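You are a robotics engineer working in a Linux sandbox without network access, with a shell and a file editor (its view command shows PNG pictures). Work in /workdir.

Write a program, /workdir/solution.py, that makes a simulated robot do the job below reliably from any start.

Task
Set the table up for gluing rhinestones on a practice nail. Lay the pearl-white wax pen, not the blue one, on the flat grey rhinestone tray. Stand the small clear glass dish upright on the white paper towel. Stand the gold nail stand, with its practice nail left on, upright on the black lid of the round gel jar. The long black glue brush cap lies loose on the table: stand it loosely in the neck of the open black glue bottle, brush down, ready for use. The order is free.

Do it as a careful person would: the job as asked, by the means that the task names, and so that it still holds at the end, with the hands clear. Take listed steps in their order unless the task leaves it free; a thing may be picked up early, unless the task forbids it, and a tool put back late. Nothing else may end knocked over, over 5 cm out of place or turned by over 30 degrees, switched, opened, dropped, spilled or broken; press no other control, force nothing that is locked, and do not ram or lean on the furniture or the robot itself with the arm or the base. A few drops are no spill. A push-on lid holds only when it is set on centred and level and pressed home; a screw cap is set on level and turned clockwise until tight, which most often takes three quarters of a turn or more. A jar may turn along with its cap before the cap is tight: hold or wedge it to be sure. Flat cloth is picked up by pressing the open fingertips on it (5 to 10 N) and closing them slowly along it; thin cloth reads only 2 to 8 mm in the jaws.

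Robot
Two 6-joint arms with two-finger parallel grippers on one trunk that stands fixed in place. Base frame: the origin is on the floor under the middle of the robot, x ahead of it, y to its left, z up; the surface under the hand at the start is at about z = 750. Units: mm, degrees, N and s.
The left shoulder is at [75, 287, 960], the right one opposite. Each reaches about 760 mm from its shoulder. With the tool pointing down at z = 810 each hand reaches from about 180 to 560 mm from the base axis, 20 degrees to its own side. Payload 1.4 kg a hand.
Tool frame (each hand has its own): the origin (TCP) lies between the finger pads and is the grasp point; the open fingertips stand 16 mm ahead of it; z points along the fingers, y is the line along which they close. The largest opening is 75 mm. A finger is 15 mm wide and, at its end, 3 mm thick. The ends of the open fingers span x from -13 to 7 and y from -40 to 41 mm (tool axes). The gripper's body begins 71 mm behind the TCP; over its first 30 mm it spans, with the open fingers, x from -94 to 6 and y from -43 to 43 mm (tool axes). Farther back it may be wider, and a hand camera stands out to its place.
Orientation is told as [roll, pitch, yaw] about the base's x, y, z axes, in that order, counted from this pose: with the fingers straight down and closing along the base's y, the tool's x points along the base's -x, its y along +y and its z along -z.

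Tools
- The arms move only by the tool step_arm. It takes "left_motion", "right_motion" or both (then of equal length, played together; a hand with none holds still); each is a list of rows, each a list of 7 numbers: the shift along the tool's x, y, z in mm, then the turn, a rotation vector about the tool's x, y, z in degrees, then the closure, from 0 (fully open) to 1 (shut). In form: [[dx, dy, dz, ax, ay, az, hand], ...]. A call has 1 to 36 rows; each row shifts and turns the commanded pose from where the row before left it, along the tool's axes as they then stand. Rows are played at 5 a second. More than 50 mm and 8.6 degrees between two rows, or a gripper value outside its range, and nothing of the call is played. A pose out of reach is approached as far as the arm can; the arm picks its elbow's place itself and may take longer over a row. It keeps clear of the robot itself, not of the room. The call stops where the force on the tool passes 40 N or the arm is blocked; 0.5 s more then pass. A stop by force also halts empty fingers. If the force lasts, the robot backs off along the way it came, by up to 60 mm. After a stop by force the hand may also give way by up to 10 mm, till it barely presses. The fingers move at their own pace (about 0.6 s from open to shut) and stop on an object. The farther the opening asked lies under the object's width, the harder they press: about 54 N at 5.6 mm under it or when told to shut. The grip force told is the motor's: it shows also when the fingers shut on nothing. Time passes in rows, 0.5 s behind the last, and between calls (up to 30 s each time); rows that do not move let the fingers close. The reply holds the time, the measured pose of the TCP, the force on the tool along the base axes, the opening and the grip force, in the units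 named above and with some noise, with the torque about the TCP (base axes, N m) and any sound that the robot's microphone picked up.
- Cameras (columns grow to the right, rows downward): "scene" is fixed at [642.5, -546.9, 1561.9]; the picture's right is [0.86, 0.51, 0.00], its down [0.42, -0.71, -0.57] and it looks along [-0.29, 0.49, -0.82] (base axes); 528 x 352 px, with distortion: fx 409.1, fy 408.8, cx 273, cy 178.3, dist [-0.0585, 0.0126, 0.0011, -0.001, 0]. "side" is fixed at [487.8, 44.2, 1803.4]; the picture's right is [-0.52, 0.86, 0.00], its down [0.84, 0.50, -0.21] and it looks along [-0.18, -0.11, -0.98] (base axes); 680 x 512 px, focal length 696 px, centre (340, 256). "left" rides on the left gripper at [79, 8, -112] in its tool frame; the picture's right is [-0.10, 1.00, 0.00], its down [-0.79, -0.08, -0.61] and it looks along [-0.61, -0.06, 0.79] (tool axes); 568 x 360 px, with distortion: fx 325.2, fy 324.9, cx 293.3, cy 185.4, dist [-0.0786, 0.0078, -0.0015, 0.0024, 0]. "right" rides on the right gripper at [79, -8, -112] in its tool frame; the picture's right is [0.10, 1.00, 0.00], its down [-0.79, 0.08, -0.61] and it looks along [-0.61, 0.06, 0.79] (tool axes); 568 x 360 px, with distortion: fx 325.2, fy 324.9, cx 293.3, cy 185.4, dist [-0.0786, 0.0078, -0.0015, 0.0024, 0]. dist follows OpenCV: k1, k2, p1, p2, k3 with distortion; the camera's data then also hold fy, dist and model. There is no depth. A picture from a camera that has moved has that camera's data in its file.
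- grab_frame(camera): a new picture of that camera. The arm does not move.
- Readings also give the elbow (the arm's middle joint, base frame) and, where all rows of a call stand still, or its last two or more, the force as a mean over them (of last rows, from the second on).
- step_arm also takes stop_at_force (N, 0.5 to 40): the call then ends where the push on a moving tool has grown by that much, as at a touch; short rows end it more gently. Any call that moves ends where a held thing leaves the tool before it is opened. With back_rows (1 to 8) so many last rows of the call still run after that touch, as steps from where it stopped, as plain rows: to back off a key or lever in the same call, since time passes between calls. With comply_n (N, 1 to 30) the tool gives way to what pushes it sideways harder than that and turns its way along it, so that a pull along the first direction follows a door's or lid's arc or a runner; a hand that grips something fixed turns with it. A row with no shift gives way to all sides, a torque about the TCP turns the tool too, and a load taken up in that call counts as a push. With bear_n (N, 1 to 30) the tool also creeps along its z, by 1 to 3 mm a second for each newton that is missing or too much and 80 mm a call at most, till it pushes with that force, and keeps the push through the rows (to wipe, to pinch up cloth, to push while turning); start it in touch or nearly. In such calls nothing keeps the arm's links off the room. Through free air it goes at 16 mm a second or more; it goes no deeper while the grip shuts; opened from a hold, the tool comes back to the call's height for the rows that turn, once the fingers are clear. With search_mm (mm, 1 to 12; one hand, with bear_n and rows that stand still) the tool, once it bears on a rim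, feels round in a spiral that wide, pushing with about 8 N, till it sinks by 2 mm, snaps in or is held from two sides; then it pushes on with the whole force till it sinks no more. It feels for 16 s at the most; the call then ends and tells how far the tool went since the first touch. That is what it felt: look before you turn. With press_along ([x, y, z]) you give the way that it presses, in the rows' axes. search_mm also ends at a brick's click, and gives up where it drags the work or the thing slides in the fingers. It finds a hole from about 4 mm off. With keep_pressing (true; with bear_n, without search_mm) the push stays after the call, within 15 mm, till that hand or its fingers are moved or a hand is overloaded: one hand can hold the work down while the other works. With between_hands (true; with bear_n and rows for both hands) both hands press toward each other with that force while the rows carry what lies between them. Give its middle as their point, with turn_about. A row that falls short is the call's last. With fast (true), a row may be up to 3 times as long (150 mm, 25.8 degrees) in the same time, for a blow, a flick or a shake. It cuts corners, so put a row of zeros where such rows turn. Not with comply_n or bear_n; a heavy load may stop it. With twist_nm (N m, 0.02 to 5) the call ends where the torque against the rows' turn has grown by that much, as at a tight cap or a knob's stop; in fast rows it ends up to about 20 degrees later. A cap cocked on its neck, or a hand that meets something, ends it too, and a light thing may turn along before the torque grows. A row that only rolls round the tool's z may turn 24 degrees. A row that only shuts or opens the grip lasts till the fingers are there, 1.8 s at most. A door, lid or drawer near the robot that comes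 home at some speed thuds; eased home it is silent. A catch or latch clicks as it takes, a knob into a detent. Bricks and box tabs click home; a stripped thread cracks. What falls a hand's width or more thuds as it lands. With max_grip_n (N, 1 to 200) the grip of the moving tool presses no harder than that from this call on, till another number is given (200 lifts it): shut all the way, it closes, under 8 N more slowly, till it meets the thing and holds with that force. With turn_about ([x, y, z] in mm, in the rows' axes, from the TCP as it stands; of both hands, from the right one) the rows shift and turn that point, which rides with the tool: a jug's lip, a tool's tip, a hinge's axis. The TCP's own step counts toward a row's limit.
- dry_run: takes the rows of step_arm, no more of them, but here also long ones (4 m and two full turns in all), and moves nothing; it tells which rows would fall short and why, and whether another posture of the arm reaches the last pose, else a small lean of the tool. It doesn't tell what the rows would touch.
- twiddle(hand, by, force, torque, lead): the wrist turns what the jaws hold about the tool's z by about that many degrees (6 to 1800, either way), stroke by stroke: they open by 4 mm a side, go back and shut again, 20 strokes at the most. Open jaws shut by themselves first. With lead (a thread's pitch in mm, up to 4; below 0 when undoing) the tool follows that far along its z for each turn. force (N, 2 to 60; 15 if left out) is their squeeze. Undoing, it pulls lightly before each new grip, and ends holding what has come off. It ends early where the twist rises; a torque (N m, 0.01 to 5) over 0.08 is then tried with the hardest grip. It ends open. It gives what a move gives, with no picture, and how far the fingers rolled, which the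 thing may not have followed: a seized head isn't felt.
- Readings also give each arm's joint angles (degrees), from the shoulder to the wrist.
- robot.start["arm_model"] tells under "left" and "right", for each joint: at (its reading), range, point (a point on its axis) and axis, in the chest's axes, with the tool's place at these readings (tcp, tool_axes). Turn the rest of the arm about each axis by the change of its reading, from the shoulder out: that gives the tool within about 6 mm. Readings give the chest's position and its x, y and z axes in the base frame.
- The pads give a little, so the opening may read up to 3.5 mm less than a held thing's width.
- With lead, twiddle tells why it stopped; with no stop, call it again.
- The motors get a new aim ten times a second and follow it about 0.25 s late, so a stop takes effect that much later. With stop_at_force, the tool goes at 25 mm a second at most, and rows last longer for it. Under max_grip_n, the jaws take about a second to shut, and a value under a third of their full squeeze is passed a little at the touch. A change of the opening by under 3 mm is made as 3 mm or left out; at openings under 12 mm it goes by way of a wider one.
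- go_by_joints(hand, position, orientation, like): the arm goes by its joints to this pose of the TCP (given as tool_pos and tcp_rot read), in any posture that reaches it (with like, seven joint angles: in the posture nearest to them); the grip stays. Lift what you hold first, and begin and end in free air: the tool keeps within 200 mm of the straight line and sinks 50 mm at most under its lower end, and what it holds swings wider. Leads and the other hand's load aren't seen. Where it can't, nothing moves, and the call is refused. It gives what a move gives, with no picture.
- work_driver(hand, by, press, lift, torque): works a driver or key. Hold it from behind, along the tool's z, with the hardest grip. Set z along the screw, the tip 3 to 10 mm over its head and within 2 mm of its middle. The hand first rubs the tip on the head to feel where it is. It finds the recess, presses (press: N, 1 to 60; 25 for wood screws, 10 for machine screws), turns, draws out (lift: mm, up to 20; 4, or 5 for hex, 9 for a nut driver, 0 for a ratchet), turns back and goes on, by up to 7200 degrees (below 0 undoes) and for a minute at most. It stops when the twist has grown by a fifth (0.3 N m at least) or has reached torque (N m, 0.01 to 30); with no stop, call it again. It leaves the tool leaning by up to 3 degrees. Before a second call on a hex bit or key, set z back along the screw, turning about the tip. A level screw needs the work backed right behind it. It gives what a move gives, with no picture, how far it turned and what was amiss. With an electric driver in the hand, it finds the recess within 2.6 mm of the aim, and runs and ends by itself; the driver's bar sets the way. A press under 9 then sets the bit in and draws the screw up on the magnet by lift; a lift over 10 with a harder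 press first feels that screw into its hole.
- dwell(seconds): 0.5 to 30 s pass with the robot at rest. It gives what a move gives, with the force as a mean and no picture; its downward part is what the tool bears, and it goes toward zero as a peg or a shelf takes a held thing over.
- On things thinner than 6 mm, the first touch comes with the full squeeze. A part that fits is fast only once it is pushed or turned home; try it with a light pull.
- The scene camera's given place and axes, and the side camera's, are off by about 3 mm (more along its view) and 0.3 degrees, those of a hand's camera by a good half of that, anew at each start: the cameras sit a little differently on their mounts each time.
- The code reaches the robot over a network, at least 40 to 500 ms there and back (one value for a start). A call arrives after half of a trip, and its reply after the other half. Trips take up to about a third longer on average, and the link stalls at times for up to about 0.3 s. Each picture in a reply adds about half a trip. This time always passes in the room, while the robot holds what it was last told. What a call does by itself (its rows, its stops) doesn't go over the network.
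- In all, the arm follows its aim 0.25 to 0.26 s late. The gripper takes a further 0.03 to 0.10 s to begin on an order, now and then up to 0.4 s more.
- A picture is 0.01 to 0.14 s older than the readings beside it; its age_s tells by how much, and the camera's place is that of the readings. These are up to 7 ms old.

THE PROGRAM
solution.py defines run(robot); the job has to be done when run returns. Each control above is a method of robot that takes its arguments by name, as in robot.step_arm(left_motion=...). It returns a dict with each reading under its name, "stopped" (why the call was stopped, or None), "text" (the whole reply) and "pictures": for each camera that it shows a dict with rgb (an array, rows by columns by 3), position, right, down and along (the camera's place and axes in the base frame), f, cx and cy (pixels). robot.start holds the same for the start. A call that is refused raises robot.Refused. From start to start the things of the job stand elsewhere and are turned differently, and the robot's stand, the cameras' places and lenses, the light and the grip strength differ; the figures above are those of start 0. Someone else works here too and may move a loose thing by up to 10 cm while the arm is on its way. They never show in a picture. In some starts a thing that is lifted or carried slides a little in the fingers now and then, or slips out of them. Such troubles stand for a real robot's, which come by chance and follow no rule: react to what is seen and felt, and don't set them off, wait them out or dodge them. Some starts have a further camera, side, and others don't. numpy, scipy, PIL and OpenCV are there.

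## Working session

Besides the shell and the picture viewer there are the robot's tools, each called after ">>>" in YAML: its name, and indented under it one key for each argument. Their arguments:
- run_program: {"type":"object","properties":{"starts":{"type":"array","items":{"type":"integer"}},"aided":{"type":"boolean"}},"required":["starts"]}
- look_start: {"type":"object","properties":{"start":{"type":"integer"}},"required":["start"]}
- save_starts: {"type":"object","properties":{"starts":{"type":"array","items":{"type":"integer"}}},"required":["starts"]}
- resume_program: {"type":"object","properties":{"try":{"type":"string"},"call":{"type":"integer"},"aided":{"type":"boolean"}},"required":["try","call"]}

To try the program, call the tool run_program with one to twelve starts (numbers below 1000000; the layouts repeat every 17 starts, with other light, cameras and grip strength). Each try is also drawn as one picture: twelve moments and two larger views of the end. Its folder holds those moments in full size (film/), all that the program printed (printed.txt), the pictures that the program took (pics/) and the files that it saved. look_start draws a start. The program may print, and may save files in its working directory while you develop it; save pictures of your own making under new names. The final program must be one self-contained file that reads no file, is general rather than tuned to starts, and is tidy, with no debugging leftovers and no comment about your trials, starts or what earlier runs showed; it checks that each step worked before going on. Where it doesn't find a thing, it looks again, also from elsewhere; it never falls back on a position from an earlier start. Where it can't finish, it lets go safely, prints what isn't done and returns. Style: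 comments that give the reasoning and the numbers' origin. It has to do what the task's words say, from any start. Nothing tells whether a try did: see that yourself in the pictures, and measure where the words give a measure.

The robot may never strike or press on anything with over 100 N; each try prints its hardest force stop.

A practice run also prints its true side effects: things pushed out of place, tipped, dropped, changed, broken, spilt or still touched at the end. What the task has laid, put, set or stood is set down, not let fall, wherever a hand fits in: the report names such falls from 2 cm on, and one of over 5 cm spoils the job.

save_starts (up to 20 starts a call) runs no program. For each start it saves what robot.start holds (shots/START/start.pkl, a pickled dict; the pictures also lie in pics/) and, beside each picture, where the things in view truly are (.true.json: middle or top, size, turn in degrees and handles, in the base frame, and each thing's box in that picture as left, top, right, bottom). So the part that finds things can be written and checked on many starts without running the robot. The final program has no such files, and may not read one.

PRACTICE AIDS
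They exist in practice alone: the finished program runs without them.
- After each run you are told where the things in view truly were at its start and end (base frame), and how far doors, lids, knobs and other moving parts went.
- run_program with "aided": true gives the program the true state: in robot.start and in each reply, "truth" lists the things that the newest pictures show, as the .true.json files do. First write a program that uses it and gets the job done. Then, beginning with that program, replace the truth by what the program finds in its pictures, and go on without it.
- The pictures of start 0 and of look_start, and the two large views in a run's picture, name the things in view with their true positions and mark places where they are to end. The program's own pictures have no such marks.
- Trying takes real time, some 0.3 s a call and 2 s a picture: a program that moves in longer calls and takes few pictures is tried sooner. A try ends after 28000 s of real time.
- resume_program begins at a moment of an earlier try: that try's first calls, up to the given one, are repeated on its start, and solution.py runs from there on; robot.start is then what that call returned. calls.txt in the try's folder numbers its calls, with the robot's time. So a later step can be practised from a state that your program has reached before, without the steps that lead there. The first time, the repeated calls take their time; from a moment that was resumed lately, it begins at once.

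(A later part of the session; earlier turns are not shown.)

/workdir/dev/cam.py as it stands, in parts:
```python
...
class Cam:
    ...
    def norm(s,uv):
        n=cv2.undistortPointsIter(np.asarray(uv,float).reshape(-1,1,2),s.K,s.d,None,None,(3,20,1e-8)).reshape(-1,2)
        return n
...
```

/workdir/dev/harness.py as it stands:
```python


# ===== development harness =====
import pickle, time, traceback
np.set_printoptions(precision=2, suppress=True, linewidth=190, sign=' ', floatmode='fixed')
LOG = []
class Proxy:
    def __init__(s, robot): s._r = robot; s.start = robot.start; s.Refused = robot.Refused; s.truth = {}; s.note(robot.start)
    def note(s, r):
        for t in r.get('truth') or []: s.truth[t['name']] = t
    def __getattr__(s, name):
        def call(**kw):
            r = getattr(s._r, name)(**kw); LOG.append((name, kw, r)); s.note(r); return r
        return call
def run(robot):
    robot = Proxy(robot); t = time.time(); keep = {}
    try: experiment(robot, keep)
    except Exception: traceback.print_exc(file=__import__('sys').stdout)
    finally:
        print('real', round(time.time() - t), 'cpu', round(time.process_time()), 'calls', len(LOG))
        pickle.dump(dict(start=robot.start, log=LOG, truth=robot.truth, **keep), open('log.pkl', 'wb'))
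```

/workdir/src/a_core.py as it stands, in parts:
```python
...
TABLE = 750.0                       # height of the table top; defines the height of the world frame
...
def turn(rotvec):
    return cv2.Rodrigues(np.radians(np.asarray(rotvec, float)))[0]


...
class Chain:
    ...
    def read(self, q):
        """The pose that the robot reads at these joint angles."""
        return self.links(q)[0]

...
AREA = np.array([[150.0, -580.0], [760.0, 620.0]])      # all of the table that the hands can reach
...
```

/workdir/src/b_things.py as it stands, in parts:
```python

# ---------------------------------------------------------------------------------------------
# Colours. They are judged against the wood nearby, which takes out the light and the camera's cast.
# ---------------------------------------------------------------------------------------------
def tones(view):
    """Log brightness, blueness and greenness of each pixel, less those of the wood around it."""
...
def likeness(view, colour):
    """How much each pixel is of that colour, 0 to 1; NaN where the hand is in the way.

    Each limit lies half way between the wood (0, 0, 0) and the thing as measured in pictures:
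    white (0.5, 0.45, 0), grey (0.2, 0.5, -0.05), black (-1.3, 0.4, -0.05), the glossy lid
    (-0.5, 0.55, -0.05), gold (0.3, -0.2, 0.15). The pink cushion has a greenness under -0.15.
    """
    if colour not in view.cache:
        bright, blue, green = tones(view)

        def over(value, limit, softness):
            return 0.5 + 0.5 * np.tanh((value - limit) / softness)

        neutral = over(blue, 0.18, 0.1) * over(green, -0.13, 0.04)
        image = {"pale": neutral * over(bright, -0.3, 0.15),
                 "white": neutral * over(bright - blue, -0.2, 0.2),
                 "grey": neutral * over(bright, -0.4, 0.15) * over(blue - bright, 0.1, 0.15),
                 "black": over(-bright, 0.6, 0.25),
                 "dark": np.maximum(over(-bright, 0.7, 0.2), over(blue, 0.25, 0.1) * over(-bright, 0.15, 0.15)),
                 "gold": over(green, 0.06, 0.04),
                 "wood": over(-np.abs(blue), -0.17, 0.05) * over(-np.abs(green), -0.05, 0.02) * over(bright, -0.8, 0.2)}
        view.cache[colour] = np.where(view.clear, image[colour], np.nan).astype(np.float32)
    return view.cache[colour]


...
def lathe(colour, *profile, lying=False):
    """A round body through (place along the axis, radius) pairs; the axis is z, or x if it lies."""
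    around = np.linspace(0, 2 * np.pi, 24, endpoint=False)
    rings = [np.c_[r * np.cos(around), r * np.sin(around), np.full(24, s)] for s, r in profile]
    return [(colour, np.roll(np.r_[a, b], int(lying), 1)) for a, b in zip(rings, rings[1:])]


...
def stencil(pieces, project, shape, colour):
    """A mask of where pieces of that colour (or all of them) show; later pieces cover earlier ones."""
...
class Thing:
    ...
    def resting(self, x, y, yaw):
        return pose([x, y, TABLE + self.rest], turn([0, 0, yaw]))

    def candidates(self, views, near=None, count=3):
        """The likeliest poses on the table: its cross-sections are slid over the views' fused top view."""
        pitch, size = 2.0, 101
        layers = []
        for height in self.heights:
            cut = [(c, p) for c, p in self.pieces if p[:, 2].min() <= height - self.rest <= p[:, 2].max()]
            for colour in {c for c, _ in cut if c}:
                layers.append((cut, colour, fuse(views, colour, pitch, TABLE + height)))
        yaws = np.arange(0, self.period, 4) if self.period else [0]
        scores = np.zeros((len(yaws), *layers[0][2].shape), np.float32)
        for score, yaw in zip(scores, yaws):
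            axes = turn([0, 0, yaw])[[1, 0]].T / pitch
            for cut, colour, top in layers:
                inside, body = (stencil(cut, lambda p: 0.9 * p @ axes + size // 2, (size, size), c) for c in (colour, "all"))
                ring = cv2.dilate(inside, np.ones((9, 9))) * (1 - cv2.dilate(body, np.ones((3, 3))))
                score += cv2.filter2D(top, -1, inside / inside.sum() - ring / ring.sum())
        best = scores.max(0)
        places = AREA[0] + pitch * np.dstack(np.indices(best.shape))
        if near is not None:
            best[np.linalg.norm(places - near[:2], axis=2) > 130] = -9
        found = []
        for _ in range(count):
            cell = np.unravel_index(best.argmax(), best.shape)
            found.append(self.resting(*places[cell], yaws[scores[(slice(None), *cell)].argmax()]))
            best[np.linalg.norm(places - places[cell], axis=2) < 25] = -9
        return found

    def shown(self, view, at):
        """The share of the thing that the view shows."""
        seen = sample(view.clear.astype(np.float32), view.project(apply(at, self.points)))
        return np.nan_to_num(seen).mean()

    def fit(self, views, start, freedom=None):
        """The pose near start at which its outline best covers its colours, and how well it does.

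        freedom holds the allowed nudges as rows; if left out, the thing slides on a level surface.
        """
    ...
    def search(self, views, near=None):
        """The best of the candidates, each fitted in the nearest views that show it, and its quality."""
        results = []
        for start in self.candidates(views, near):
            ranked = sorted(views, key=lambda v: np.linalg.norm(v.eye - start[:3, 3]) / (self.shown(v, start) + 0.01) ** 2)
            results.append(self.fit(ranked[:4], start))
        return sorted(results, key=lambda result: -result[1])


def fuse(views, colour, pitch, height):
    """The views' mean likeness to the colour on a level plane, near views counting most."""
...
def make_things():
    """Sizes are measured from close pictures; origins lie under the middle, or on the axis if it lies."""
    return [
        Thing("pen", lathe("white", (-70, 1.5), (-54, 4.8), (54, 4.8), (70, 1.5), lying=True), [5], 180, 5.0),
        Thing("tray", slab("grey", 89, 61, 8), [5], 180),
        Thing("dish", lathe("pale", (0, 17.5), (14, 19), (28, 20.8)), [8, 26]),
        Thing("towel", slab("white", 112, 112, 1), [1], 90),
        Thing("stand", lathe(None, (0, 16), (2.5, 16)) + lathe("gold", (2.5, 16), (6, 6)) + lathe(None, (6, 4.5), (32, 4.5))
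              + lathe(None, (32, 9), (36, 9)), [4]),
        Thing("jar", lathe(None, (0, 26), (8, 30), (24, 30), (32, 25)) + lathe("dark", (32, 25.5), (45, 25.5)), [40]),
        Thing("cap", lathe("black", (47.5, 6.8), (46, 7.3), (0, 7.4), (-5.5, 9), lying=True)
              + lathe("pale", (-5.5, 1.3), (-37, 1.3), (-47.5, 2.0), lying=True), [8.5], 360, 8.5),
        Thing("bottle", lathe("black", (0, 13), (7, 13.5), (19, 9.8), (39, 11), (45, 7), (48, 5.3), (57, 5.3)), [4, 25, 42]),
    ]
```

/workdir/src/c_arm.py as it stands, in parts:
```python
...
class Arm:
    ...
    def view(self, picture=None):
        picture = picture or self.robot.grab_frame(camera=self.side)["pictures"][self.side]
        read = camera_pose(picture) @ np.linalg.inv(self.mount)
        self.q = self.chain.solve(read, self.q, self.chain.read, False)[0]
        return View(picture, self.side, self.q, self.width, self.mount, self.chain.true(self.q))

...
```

View /workdir/v/a.png

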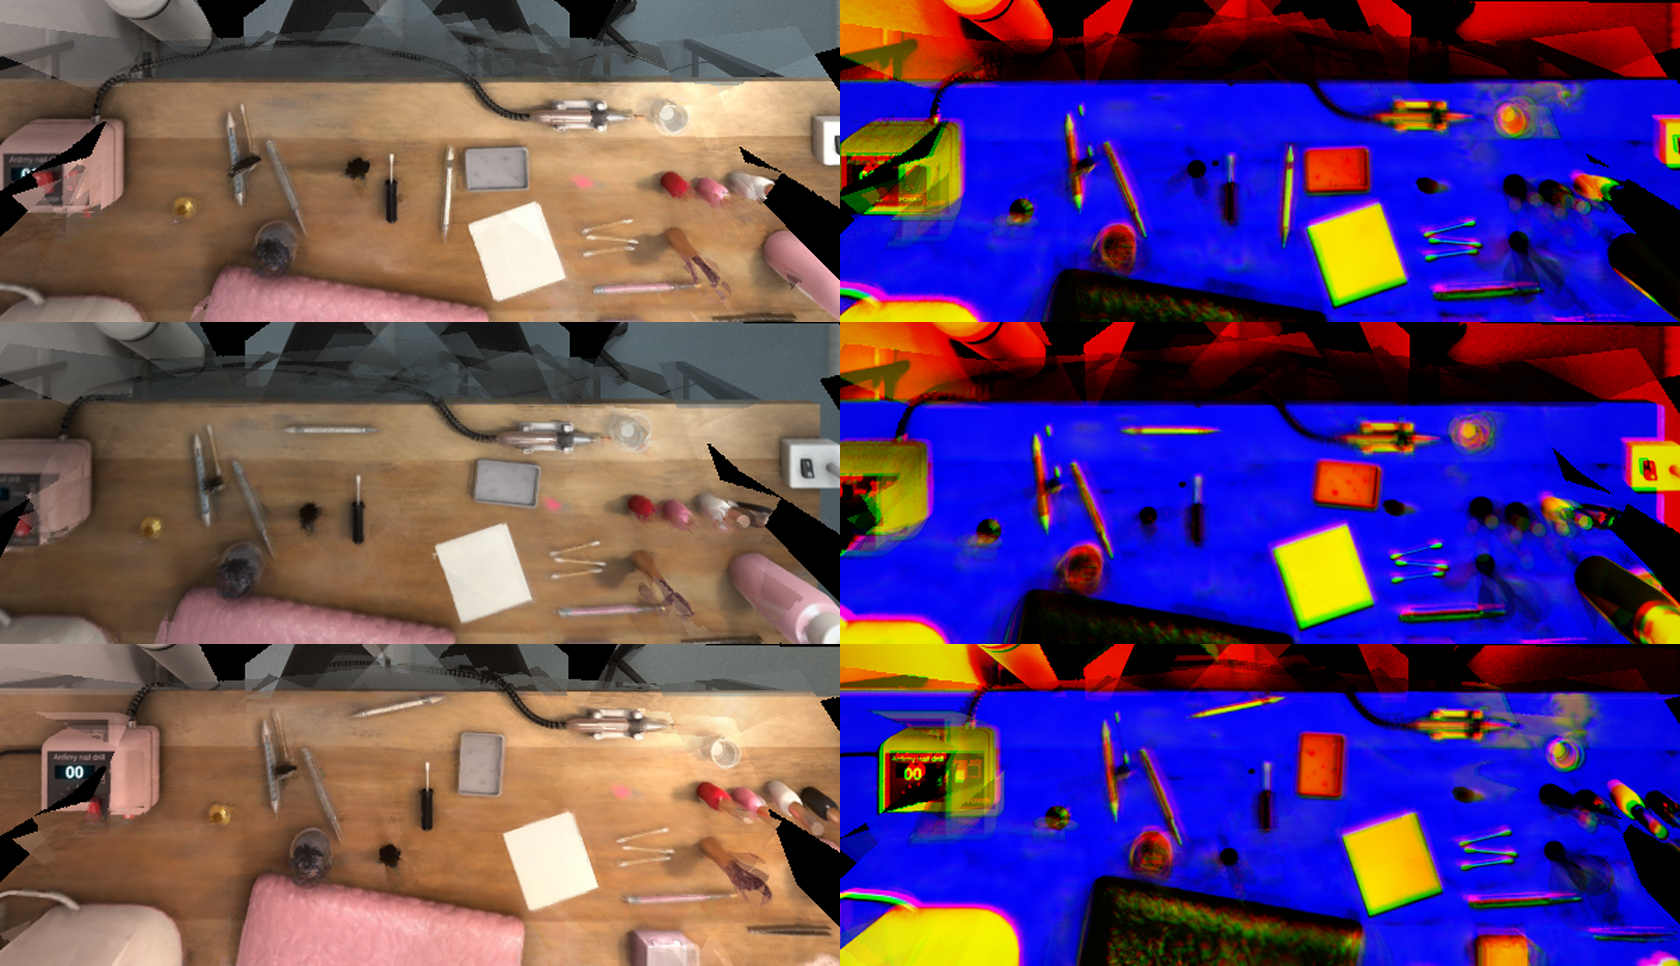

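View /workdir/v/b.png

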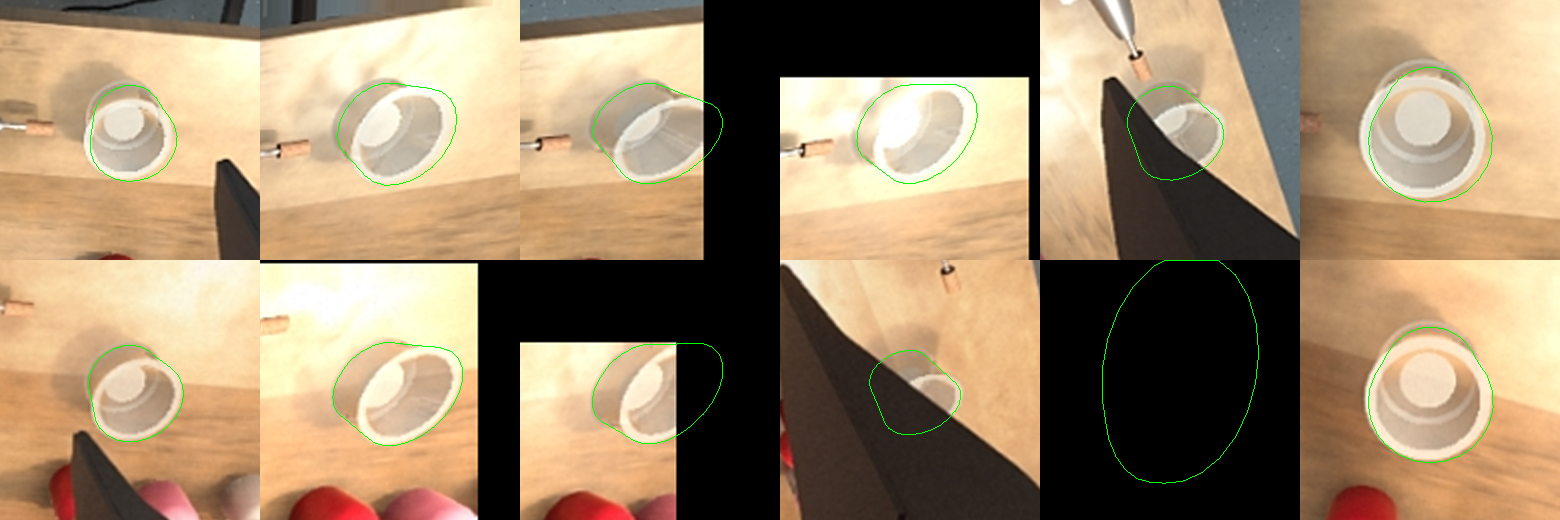

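```bash
cd /workdir; python - <<'E'
s=open('src/b_things.py').read()
old=s[s.index("    if colour not in view.cache:"):s.index("# ---------------------------------------------------------------------------------------------\n# The things of the job")]
new='''    if not view.cache:
        bright, blue, green = tones(view)

        def over(value, limit, softness):
            return 0.5 + 0.5 * np.tanh((value - limit) / softness)

        neutral = over(blue, 0.18, 0.1) * over(green, -0.13, 0.04)
        ridge = cv2.morphologyEx(bright + blue / 2, cv2.MORPH_TOPHAT, np.ones((11, 11)))
        images = {"pale": neutral * over(bright, -0.3, 0.15),
                  "white": neutral * over(bright - blue, -0.2, 0.2),
                  "grey": neutral * over(bright, -0.4, 0.15) * over(blue - bright, 0.1, 0.15),
                  "streak": over(ridge, 0.12, 0.07) * over(blue, 0.08, 0.08),
                  "black": over(-bright, 0.6, 0.25),
                  "dark": np.maximum(over(-bright, 0.7, 0.2), over(blue, 0.25, 0.1) * over(-bright, 0.15, 0.15)),
                  "gold": over(green, 0.06, 0.04),
                  "wood": over(-abs(blue), -0.17, 0.05) * over(-abs(green), -0.05, 0.02) * over(bright, -0.8, 0.2)}
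        view.cache = {name: np.where(view.clear, image, np.nan).astype(np.float16) for name, image in images.items()}
    return view.cache[colour].astype(np.float32)


'''
s=s.replace(old,new)
old=s[s.index("    def candidates(self"):s.index("    def shown(self")]
new='''    def candidates(self, views, near=None, count=3):
        """The likeliest poses on the table, each with the share of bare wood around it.

        The thing's cross-sections are slid over the views' fused top view at their heights.
        """
        pitch, size = 2.0, 101
        layers = []
        for height in self.heights:
            cut = [(c, p) for c, p in self.pieces if p[:, 2].min() <= height - self.rest <= p[:, 2].max()]
            layers += [(cut, c, fuse(views, c, pitch, TABLE + height)) for c in {c for c, _ in cut if c}]
        wood = np.minimum(3 * fuse(views, "wood", pitch, TABLE), 1)     # few views see behind a thing
        best, best_yaw, best_free = np.full((3, *wood.shape), -9.0)
        for yaw in np.arange(0, self.period or 1, 4):
            def drawn(pieces, colour="all", margin=0):
                axes = turn([0, 0, yaw])[[1, 0]].T / pitch
                mask = stencil(pieces, lambda p: p @ axes + size // 2, (size, size), colour)
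                return cv2.dilate(mask, np.ones((2 * margin + 1,) * 2)).astype(np.float32)

            score, ring = 0, drawn(self.pieces, margin=5) - drawn(self.pieces, margin=1)
            free = cv2.filter2D(wood, -1, ring / ring.sum(), borderType=cv2.BORDER_CONSTANT)
            for cut, colour, top in layers:
                inside, ring = drawn(cut, colour), drawn(cut, colour, 4) * (1 - drawn(cut, margin=1))
                score += cv2.filter2D(top, -1, inside / inside.sum() - ring / ring.sum()) * free ** 2
            better = score > best
            best[better], best_yaw[better], best_free[better] = score[better], yaw, free[better]
        places = AREA[0] + pitch * np.dstack(np.indices(best.shape))
        if near is not None:
            best[np.linalg.norm(places - near[:2], axis=2) > 130] = -9
        found = []
        for _ in range(count):
            cell = np.unravel_index(best.argmax(), best.shape)
            found.append((self.resting(*places[cell], best_yaw[cell]), best_free[cell]))
            best[np.linalg.norm(places - places[cell], axis=2) < max(25, np.ptp(self.points[:, 0]) / 2)] = -9
        return found

'''
s=s.replace(old,new)
s=s.replace('''        for start in self.candidates(views, near):
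''','''        for start, free in self.candidates(views, near):
''')
s=s.replace("            results.append(self.fit(ranked[:4], start))\n","            found, quality = self.fit(ranked[:4], start)\n            results.append((found, quality * free))\n")
s=s.replace('''lathe("pale", (0, 17.5), (14, 19), (28, 20.8)), [8, 26]),''','''lathe(None, (0, 18.5), (28, 20.8)) + lathe("streak", (27, 20.8), (28, 20.8))
              + lathe("pale", (27, 17.3), (28, 17.3)), [27.5]),''')
s=s.replace('''lathe("white", (-70, 1.5), (-54, 4.8), (54, 4.8), (70, 1.5), lying=True)''','''lathe(None, (-72, 1), (-54, 5), (54, 5), (72, 1), lying=True)
              + lathe("white", (-69, 0.8), (-52, 3.5), (52, 3.5), (69, 0.8), lying=True)''')
open('src/b_things.py','w').write(s)
E
python dev/t_det.py | cut -c1-130
```

```text
pen
   t18 [  1.23  11.91] q 0.47 false 0.26 at [-68.00  78.00] close [-0.27 -0.85  0.48] 3.3s
   t19 [ 9.35  3.47] q 0.65 false 0.30 at [-33.00 150.00] close [ 0.14 -0.12  0.66] 3.5s
   t20 [ 0.42 -2.82] q 0.67 false 0.30 at [-31.00 146.00] close [-0.87 -0.07  0.73] 3.4s
   t21 [-3.03  0.35] q 0.57 false 0.36 at [  14.00  370.00] close [-0.67 -0.24  0.76] 3.5s
   t22 [-1.29  0.92] q 0.68 false 0.29 at [  44.00  371.00] close [-0.55 -0.08  0.70] 3.3s
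   t23 [ 1.73  4.39] q 0.58 false 0.30 at [-29.00 149.00] close [-0.44  1.30  0.63] 3.0s
   t24 [-6.09 -0.84] q 0.66 false 0.35 at [  42.00  375.00] close [-0.23 -0.48  0.73] 3.3s
   t25 [-0.75 -1.70] q 0.65 false 0.28 at [-71.00  78.00] close [-0.00 -1.55  0.63] 3.0s
   t26 [-2.10  3.73] q 0.58 false 0.35 at [ 116.00 -238.00] close [-0.23  0.44  0.62] 3.4s
tray
   t18 [-2.71  0.70] q 0.79 false 0.22 at [-17.00 609.00] close [ 0.21  0.67  0.78] 2.0s
   t19 [-2.02  0.03] q 0.75 false 0.24 at [-19.00 612.00] close [ 0.06  0.59  0.78] 2.6s
   t20 [ 2.18 -3.91] q 0.75 false 0.54 at [-72.00 443.00] close [-0.29  0.62  0.75] 1.9s
   t21 [ 2.86 -1.59] q 0.75 false 0.22 at [-123.00  571.00] close [-0.48  0.42  0.76] 2.4s
   t22 [ 3.16  0.42] q 0.78 false 0.22 at [-31.00 593.00] close [-0.23 -0.39  0.79] 2.1s
   t23 [ 2.61 -1.92] q 0.77 false 0.18 at [   2.00  604.00] close [-0.15  0.26  0.79] 2.0s
   t24 [ 0.00 -2.67] q 0.77 false 0.41 at [-55.00 420.00] close [-0.59  0.52  0.76] 2.0s
   t25 [-0.53 -0.37] q 0.76 false 0.17 at [-129.00  570.00] close [-0.32  0.51  0.76] 1.9s
   t26 [-1.00 -0.96] q 0.69 false 0.27 at [ 206.00  648.00] close [-0.46  0.46  0.73] 2.1s
dish
   t18 [-4.02  1.33] q 0.47 false 0.42 at [ 197.00  830.00] close [-0.11  0.01  0.60] 0.7s
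   t19 [-3.15  0.72] q 0.47 false 0.30 at [ 266.00  851.00] close [-0.00 -0.25  0.60] 0.8s
   t20 [ 3.56 -2.66] q 0.53 false 0.31 at [-35.00 800.00] close [-0.17 -0.20  0.55] 0.7s
   t21 [ 2.62 -0.86] q 0.51 false 0.19 at [-38.00 796.00] close [ 0.04  0.19  0.57] 1.0s
   t22 [ 2.88  0.62] q 0.38 false 0.34 at [ 195.00  829.00] close [-0.06  0.00  0.51] 0.7s
   t23 [ 1.42 -1.69] q 0.44 false 0.33 at [ 183.00  851.00] close [-0.29 -0.00  0.62] 0.7s
   t24 [-1.37 -2.52] q 0.38 false 0.33 at [ 192.00  829.00] close [ 0.10 -0.23  0.61] 0.8s
   t25 [-0.88  0.38] q 0.45 false 0.29 at [ 184.00  856.00] close [-0.00 -0.03  0.57] 0.6s
   t26 [-0.59 -0.85] q 0.56 false 0.30 at [ 271.00  850.00] close [-0.10 -0.24  0.61] 0.7s
towel
   t18 [-2.23  2.44] q 0.62 false 0.27 at [ 212.00  643.00] close [-0.83  0.05  0.66] 1.5s
   t19 [ 1.63  1.53] q 0.58 false 0.21 at [ 211.00  644.00] close [-4.38 -1.40  0.65] 1.9s
   t20 [ 6.76 -3.39] q 0.57 false 0.23 at [ 222.00  631.00] close [-5.15 -1.95  0.63] 1.4s
   t21 [-3.16 -3.62] q 0.52 false 0.45 at [  93.00  485.00] close [-0.08  0.11  0.58] 1.7s
   t22 [-3.06 -2.67] q 0.57 false 0.46 at [  91.00  485.00] close [ 0.33  0.62  0.46] 1.4s
   t23 [ 6.78  0.74] q 0.58 false 0.22 at [ 220.00  635.00] close [-4.99 -1.75  0.65] 1.5s
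   t24 [ 5.17 -0.43] q 0.55 false 0.23 at [ 211.00  640.00] close [-6.13 -2.33  0.66] 1.7s
   t25 [-6.43 -2.75] q 0.57 false 0.49 at [  86.00  486.00] close [ 0.26  0.38  0.57] 1.5s
   t26 [-6.75 -2.78] q 0.48 false 0.24 at [ 217.00  635.00] close [ 1.80  0.71  0.48] 1.7s
stand
   t18 [-0.51  2.64] q 0.69 false 0.04 at [-92.00 872.00] close [ 0.13 -0.35  0.68] 0.6s
   t19 [-1.54  1.48] q 0.67 false 0.06 at [-116.00  725.00] close [ 0.01 -0.16  0.69] 0.5s
   t20 [-3.58 -3.31] q 0.71 false 0.08 at [  29.00  244.00] close [ 0.13 -0.49  0.70] 0.5s
   t21 [-2.20 -0.08] q 0.71 false 0.11 at [  22.00  230.00] close [ 0.13 -0.68  0.69] 0.5s
   t22 [-2.87 -0.42] q 0.76 false 0.07 at [-111.00  271.00] close [ 0.40 -0.72  0.69] 0.5s
   t23 [ 3.12 -0.11] q 0.64 false 0.11 at [-39.00 221.00] close [-0.14 -0.52  0.63] 0.5s
   t24 [-0.92 -1.33] q 0.67 false 0.13 at [-56.00 250.00] close [ 0.19 -0.44  0.69] 0.4s
   t25 [-3.19  2.22] q 0.65 false 0.11 at [-22.00 232.00] close [ 0.16 -0.88  0.65] 0.6s
   t26 [-3.00 -0.22] q 0.69 false 0.18 at [-127.00  739.00] close [-0.55 -0.86  0.70] 0.6s
jar
   t18 [-1.37  2.51] q 0.47 false 0.36 at [  17.00  251.00] close [ 0.20 -0.07  0.77] 0.6s
   t19 [-2.33  1.03] q 0.56 false 0.32 at [-98.00 250.00] close [ 0.41  0.07  0.60] 0.7s
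   t20 [-2.37 -4.69] q 0.59 false 0.36 at [  13.00  243.00] close [ 0.35  0.24  0.69] 0.6s
   t21 [-1.09 -1.83] q 0.47 false 0.34 at [  17.00  223.00] close [ 0.42  0.14  0.74] 0.6s
   t22 [-1.62 -2.10] q 0.60 false 0.40 at [-118.00  272.00] close [ 0.69  0.50  0.70] 0.5s
   t23 [ 2.17 -0.71] q 0.57 false 0.35 at [-47.00 213.00] close [ 0.33  0.20  0.63] 0.5s
   t24 [-1.43 -1.91] q 0.58 false 0.26 at [  65.00  720.00] close [ 0.46  0.07  0.64] 0.5s
   t25 [-2.76  0.26] q 0.46 false 0.35 at [-34.00 223.00] close [ 0.26  0.22  0.73] 0.6s
   t26 [-3.11 -1.56] q 0.47 false 0.34 at [  44.00  246.00] close [ 0.28  0.44  0.74] 0.7s
cap
   t18 [-3.37  1.59] q 0.59 false 0.24 at [ 154.00  817.00] close [ 0.33  0.04  0.66] 4.9s
   t19 [-3.24  0.31] q 0.57 false 0.17 at [-89.00 385.00] close [-0.19 -0.03  0.66] 5.8s
   t20 [-1.26 -3.78] q 0.55 false 0.18 at [-14.00 343.00] close [-0.28 -0.08  0.66] 5.5s
   t21 [ 0.22 -1.76] q 0.50 false 0.17 at [-41.00 369.00] close [-0.03  0.21  0.66] 6.0s
   t22 [ 0.23 -0.68] q 0.62 false 0.15 at [-84.00 398.00] close [-0.46 -0.28  0.64] 5.2s
   t23 [ 2.07 -1.57] q 0.56 false 0.16 at [-110.00  333.00] close [ 0.02  0.20  0.66] 5.5s
   t24 [-2.14 -2.54] q 0.55 false 0.16 at [-14.00 374.00] close [ 0.06  0.08  0.68] 5.4s
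   t25 [-3.09 -0.29] q 0.52 false 0.15 at [-144.00  270.00] close [ 0.12  0.45  0.66] 5.0s
   t26 [-2.17 -0.95] q 0.64 false 0.12 at [-153.00  217.00] close [-0.19 -0.26  0.67] 6.3s
bottle
   t18 [-1.47  2.15] q 0.74 false 0.35 at [-67.00  94.00] close [ 0.10  0.01  0.75  0.29  0.24  0.77] 0.9s
   t19 [-1.38  0.22] q 0.77 false 0.37 at [-65.00  91.00] close [ 0.21  0.03  0.71  0.05  0.25  0.79] 0.9s
   t20 [-0.70 -4.24] q 0.77 false 0.36 at [-66.00  87.00] close [ 0.01  0.11  0.74  0.14  0.14  0.76] 0.8s
   t21 [ 0.20 -1.58] q 0.75 false 0.35 at [-66.00  94.00] close [ 0.11 -0.15  0.72  0.06  0.07  0.73] 0.7s
   t22 [ 0.60 -0.27] q 0.78 false 0.34 at [-65.00  92.00] close [ 0.24 -0.08  0.75  0.32  0.39  0.82] 0.8s
   t23 [ 2.70 -1.12] q 0.76 false 0.36 at [-62.00  90.00] close [ 0.26  0.14  0.74  0.42  0.15  0.76] 0.9s
   t24 [-0.56 -2.47] q 0.76 false 0.37 at [-65.00  89.00] close [ 0.10  0.27  0.71  0.14  0.12  0.76] 0.8s
   t25 [-1.91  0.39] q 0.74 false 0.36 at [-68.00  93.00] close [ 0.27  0.41  0.74  0.41  0.03  0.75] 0.9s
   t26 [-2.11 -1.24] q 0.74 false 0.41 at [-69.00  95.00] close [-0.04 -0.13  0.67  0.31  0.18  0.75] 0.8s
```

View /workdir/v/a.png

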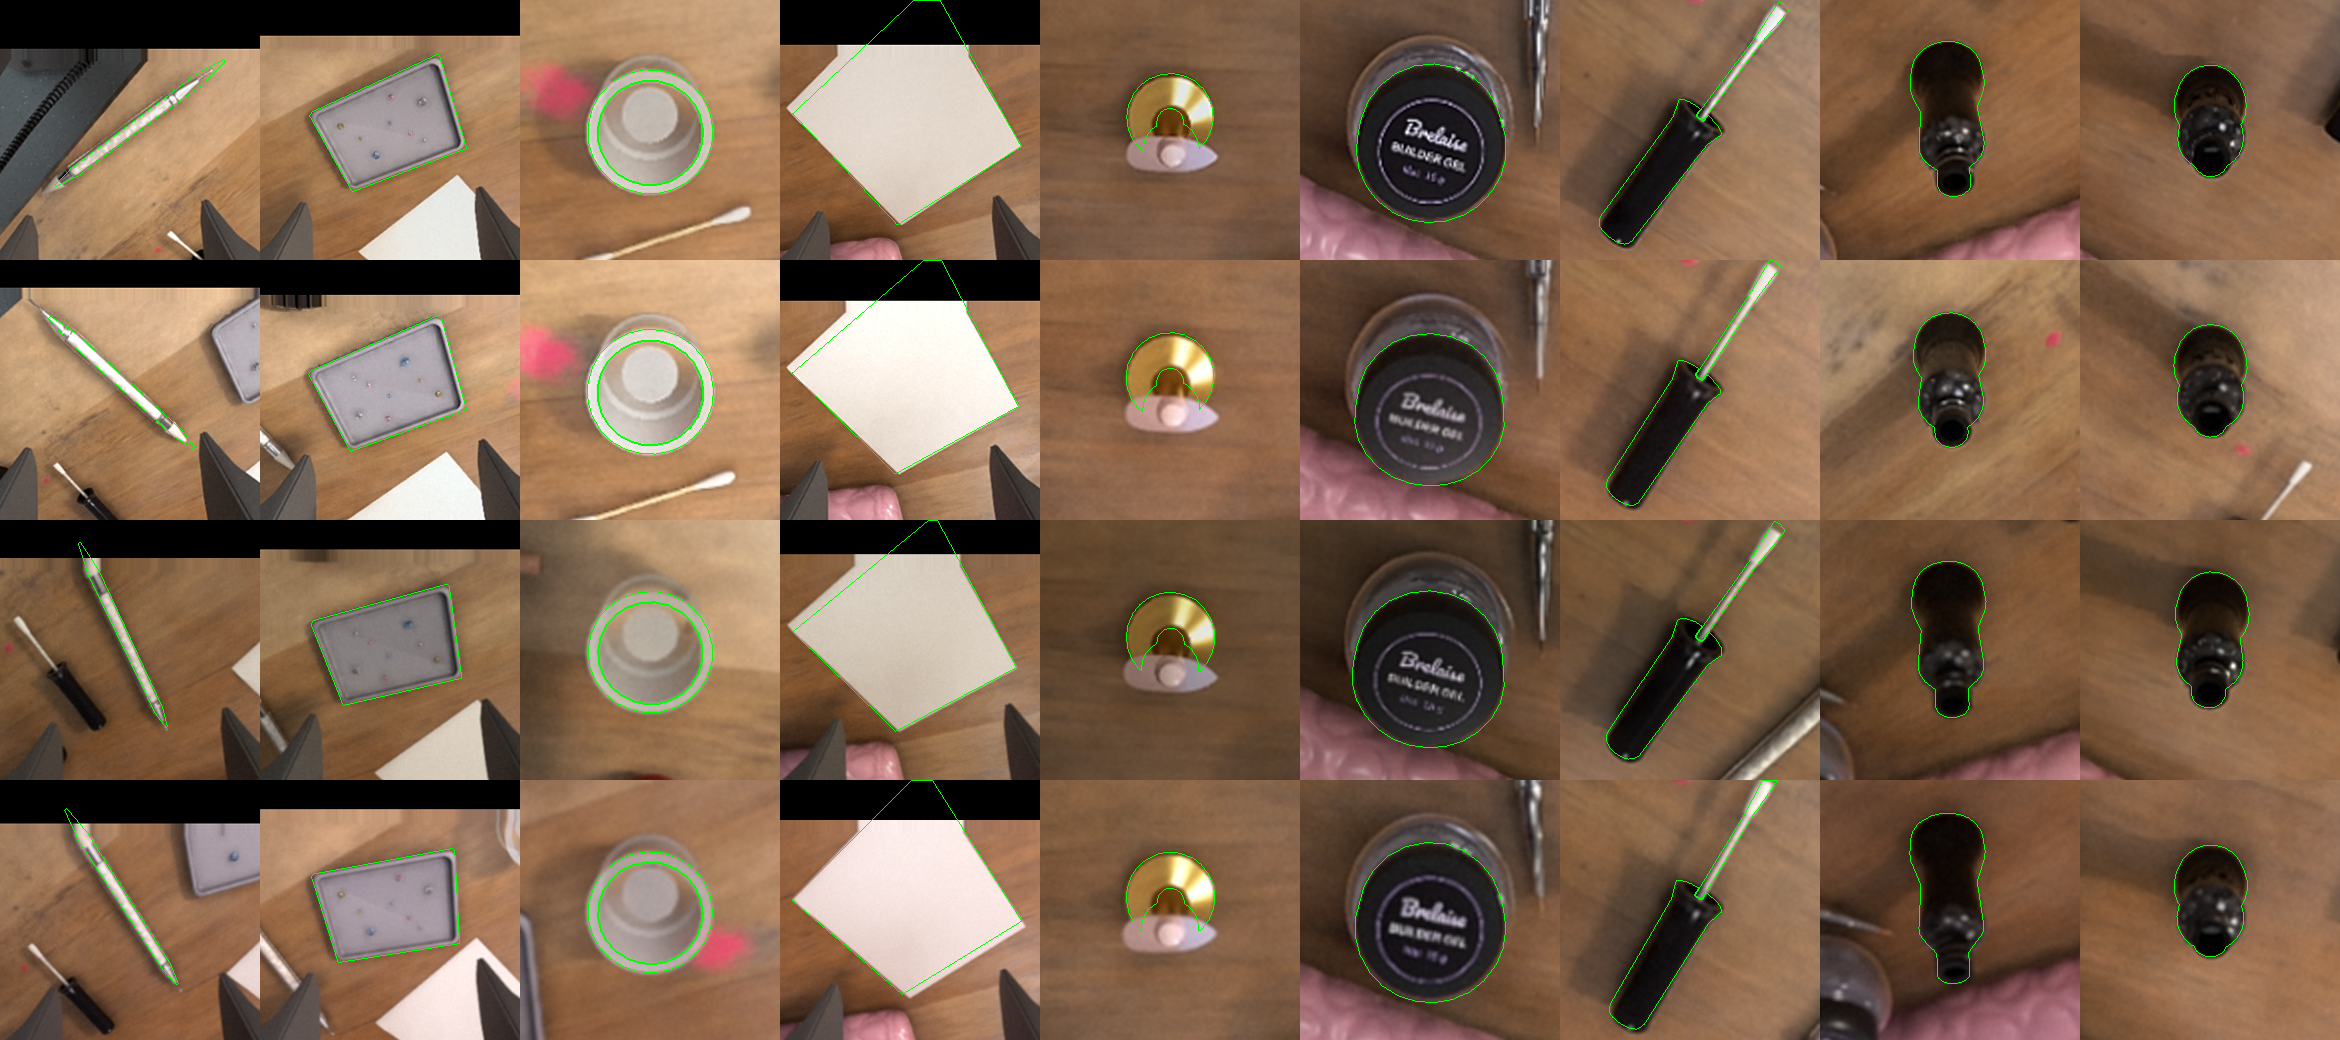

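```bash
cd /workdir; ls; ls src dev runs v | head -120; wc -l src/*.py; cat build.sh
```

```text
build.sh
dev
pics
runs
shots
solution.py
src
start0
v
dev:
an1.py
an10.py
an11.py
an2.py
an3.py
an4.py
an5.py
an6.py
an7.py
an8.py
an9.py
arm0.py
cam.py
e1.py
e2.py
harness.py
kin.py
load.py
mont.py
p1.py
p2.py
p3.py
reg.py
runs
summ.py
t_ba.py
t_det.py
t_guess.py
v
v1.py
v2.py
v3.py

runs:
002_start0
003_start6
004_start1
004_start11
004_start6
005_start6
006_start0
006_start11
007_start18
007_start19
007_start20
007_start21
007_start22
007_start23
007_start24
007_start25
007_start26

src:
a_core.py
b_things.py
c_arm.py
d_job.py

v:
a.png
b.png
c.png
map.png
  416 src/a_core.py
  207 src/b_things.py
   98 src/c_arm.py
   46 src/d_job.py
  767 total
#!/bin/bash
# usage: build.sh [experiment file]; without one, the final program
cd /workdir
if [ -n "$1" ]; then cat src/[a-d]_*.py dev/harness.py "$1" > solution.py; else cat src/*.py > solution.py; fi
python -m py_compile solution.py && wc -l solution.py; rm -rf __pycache__
```

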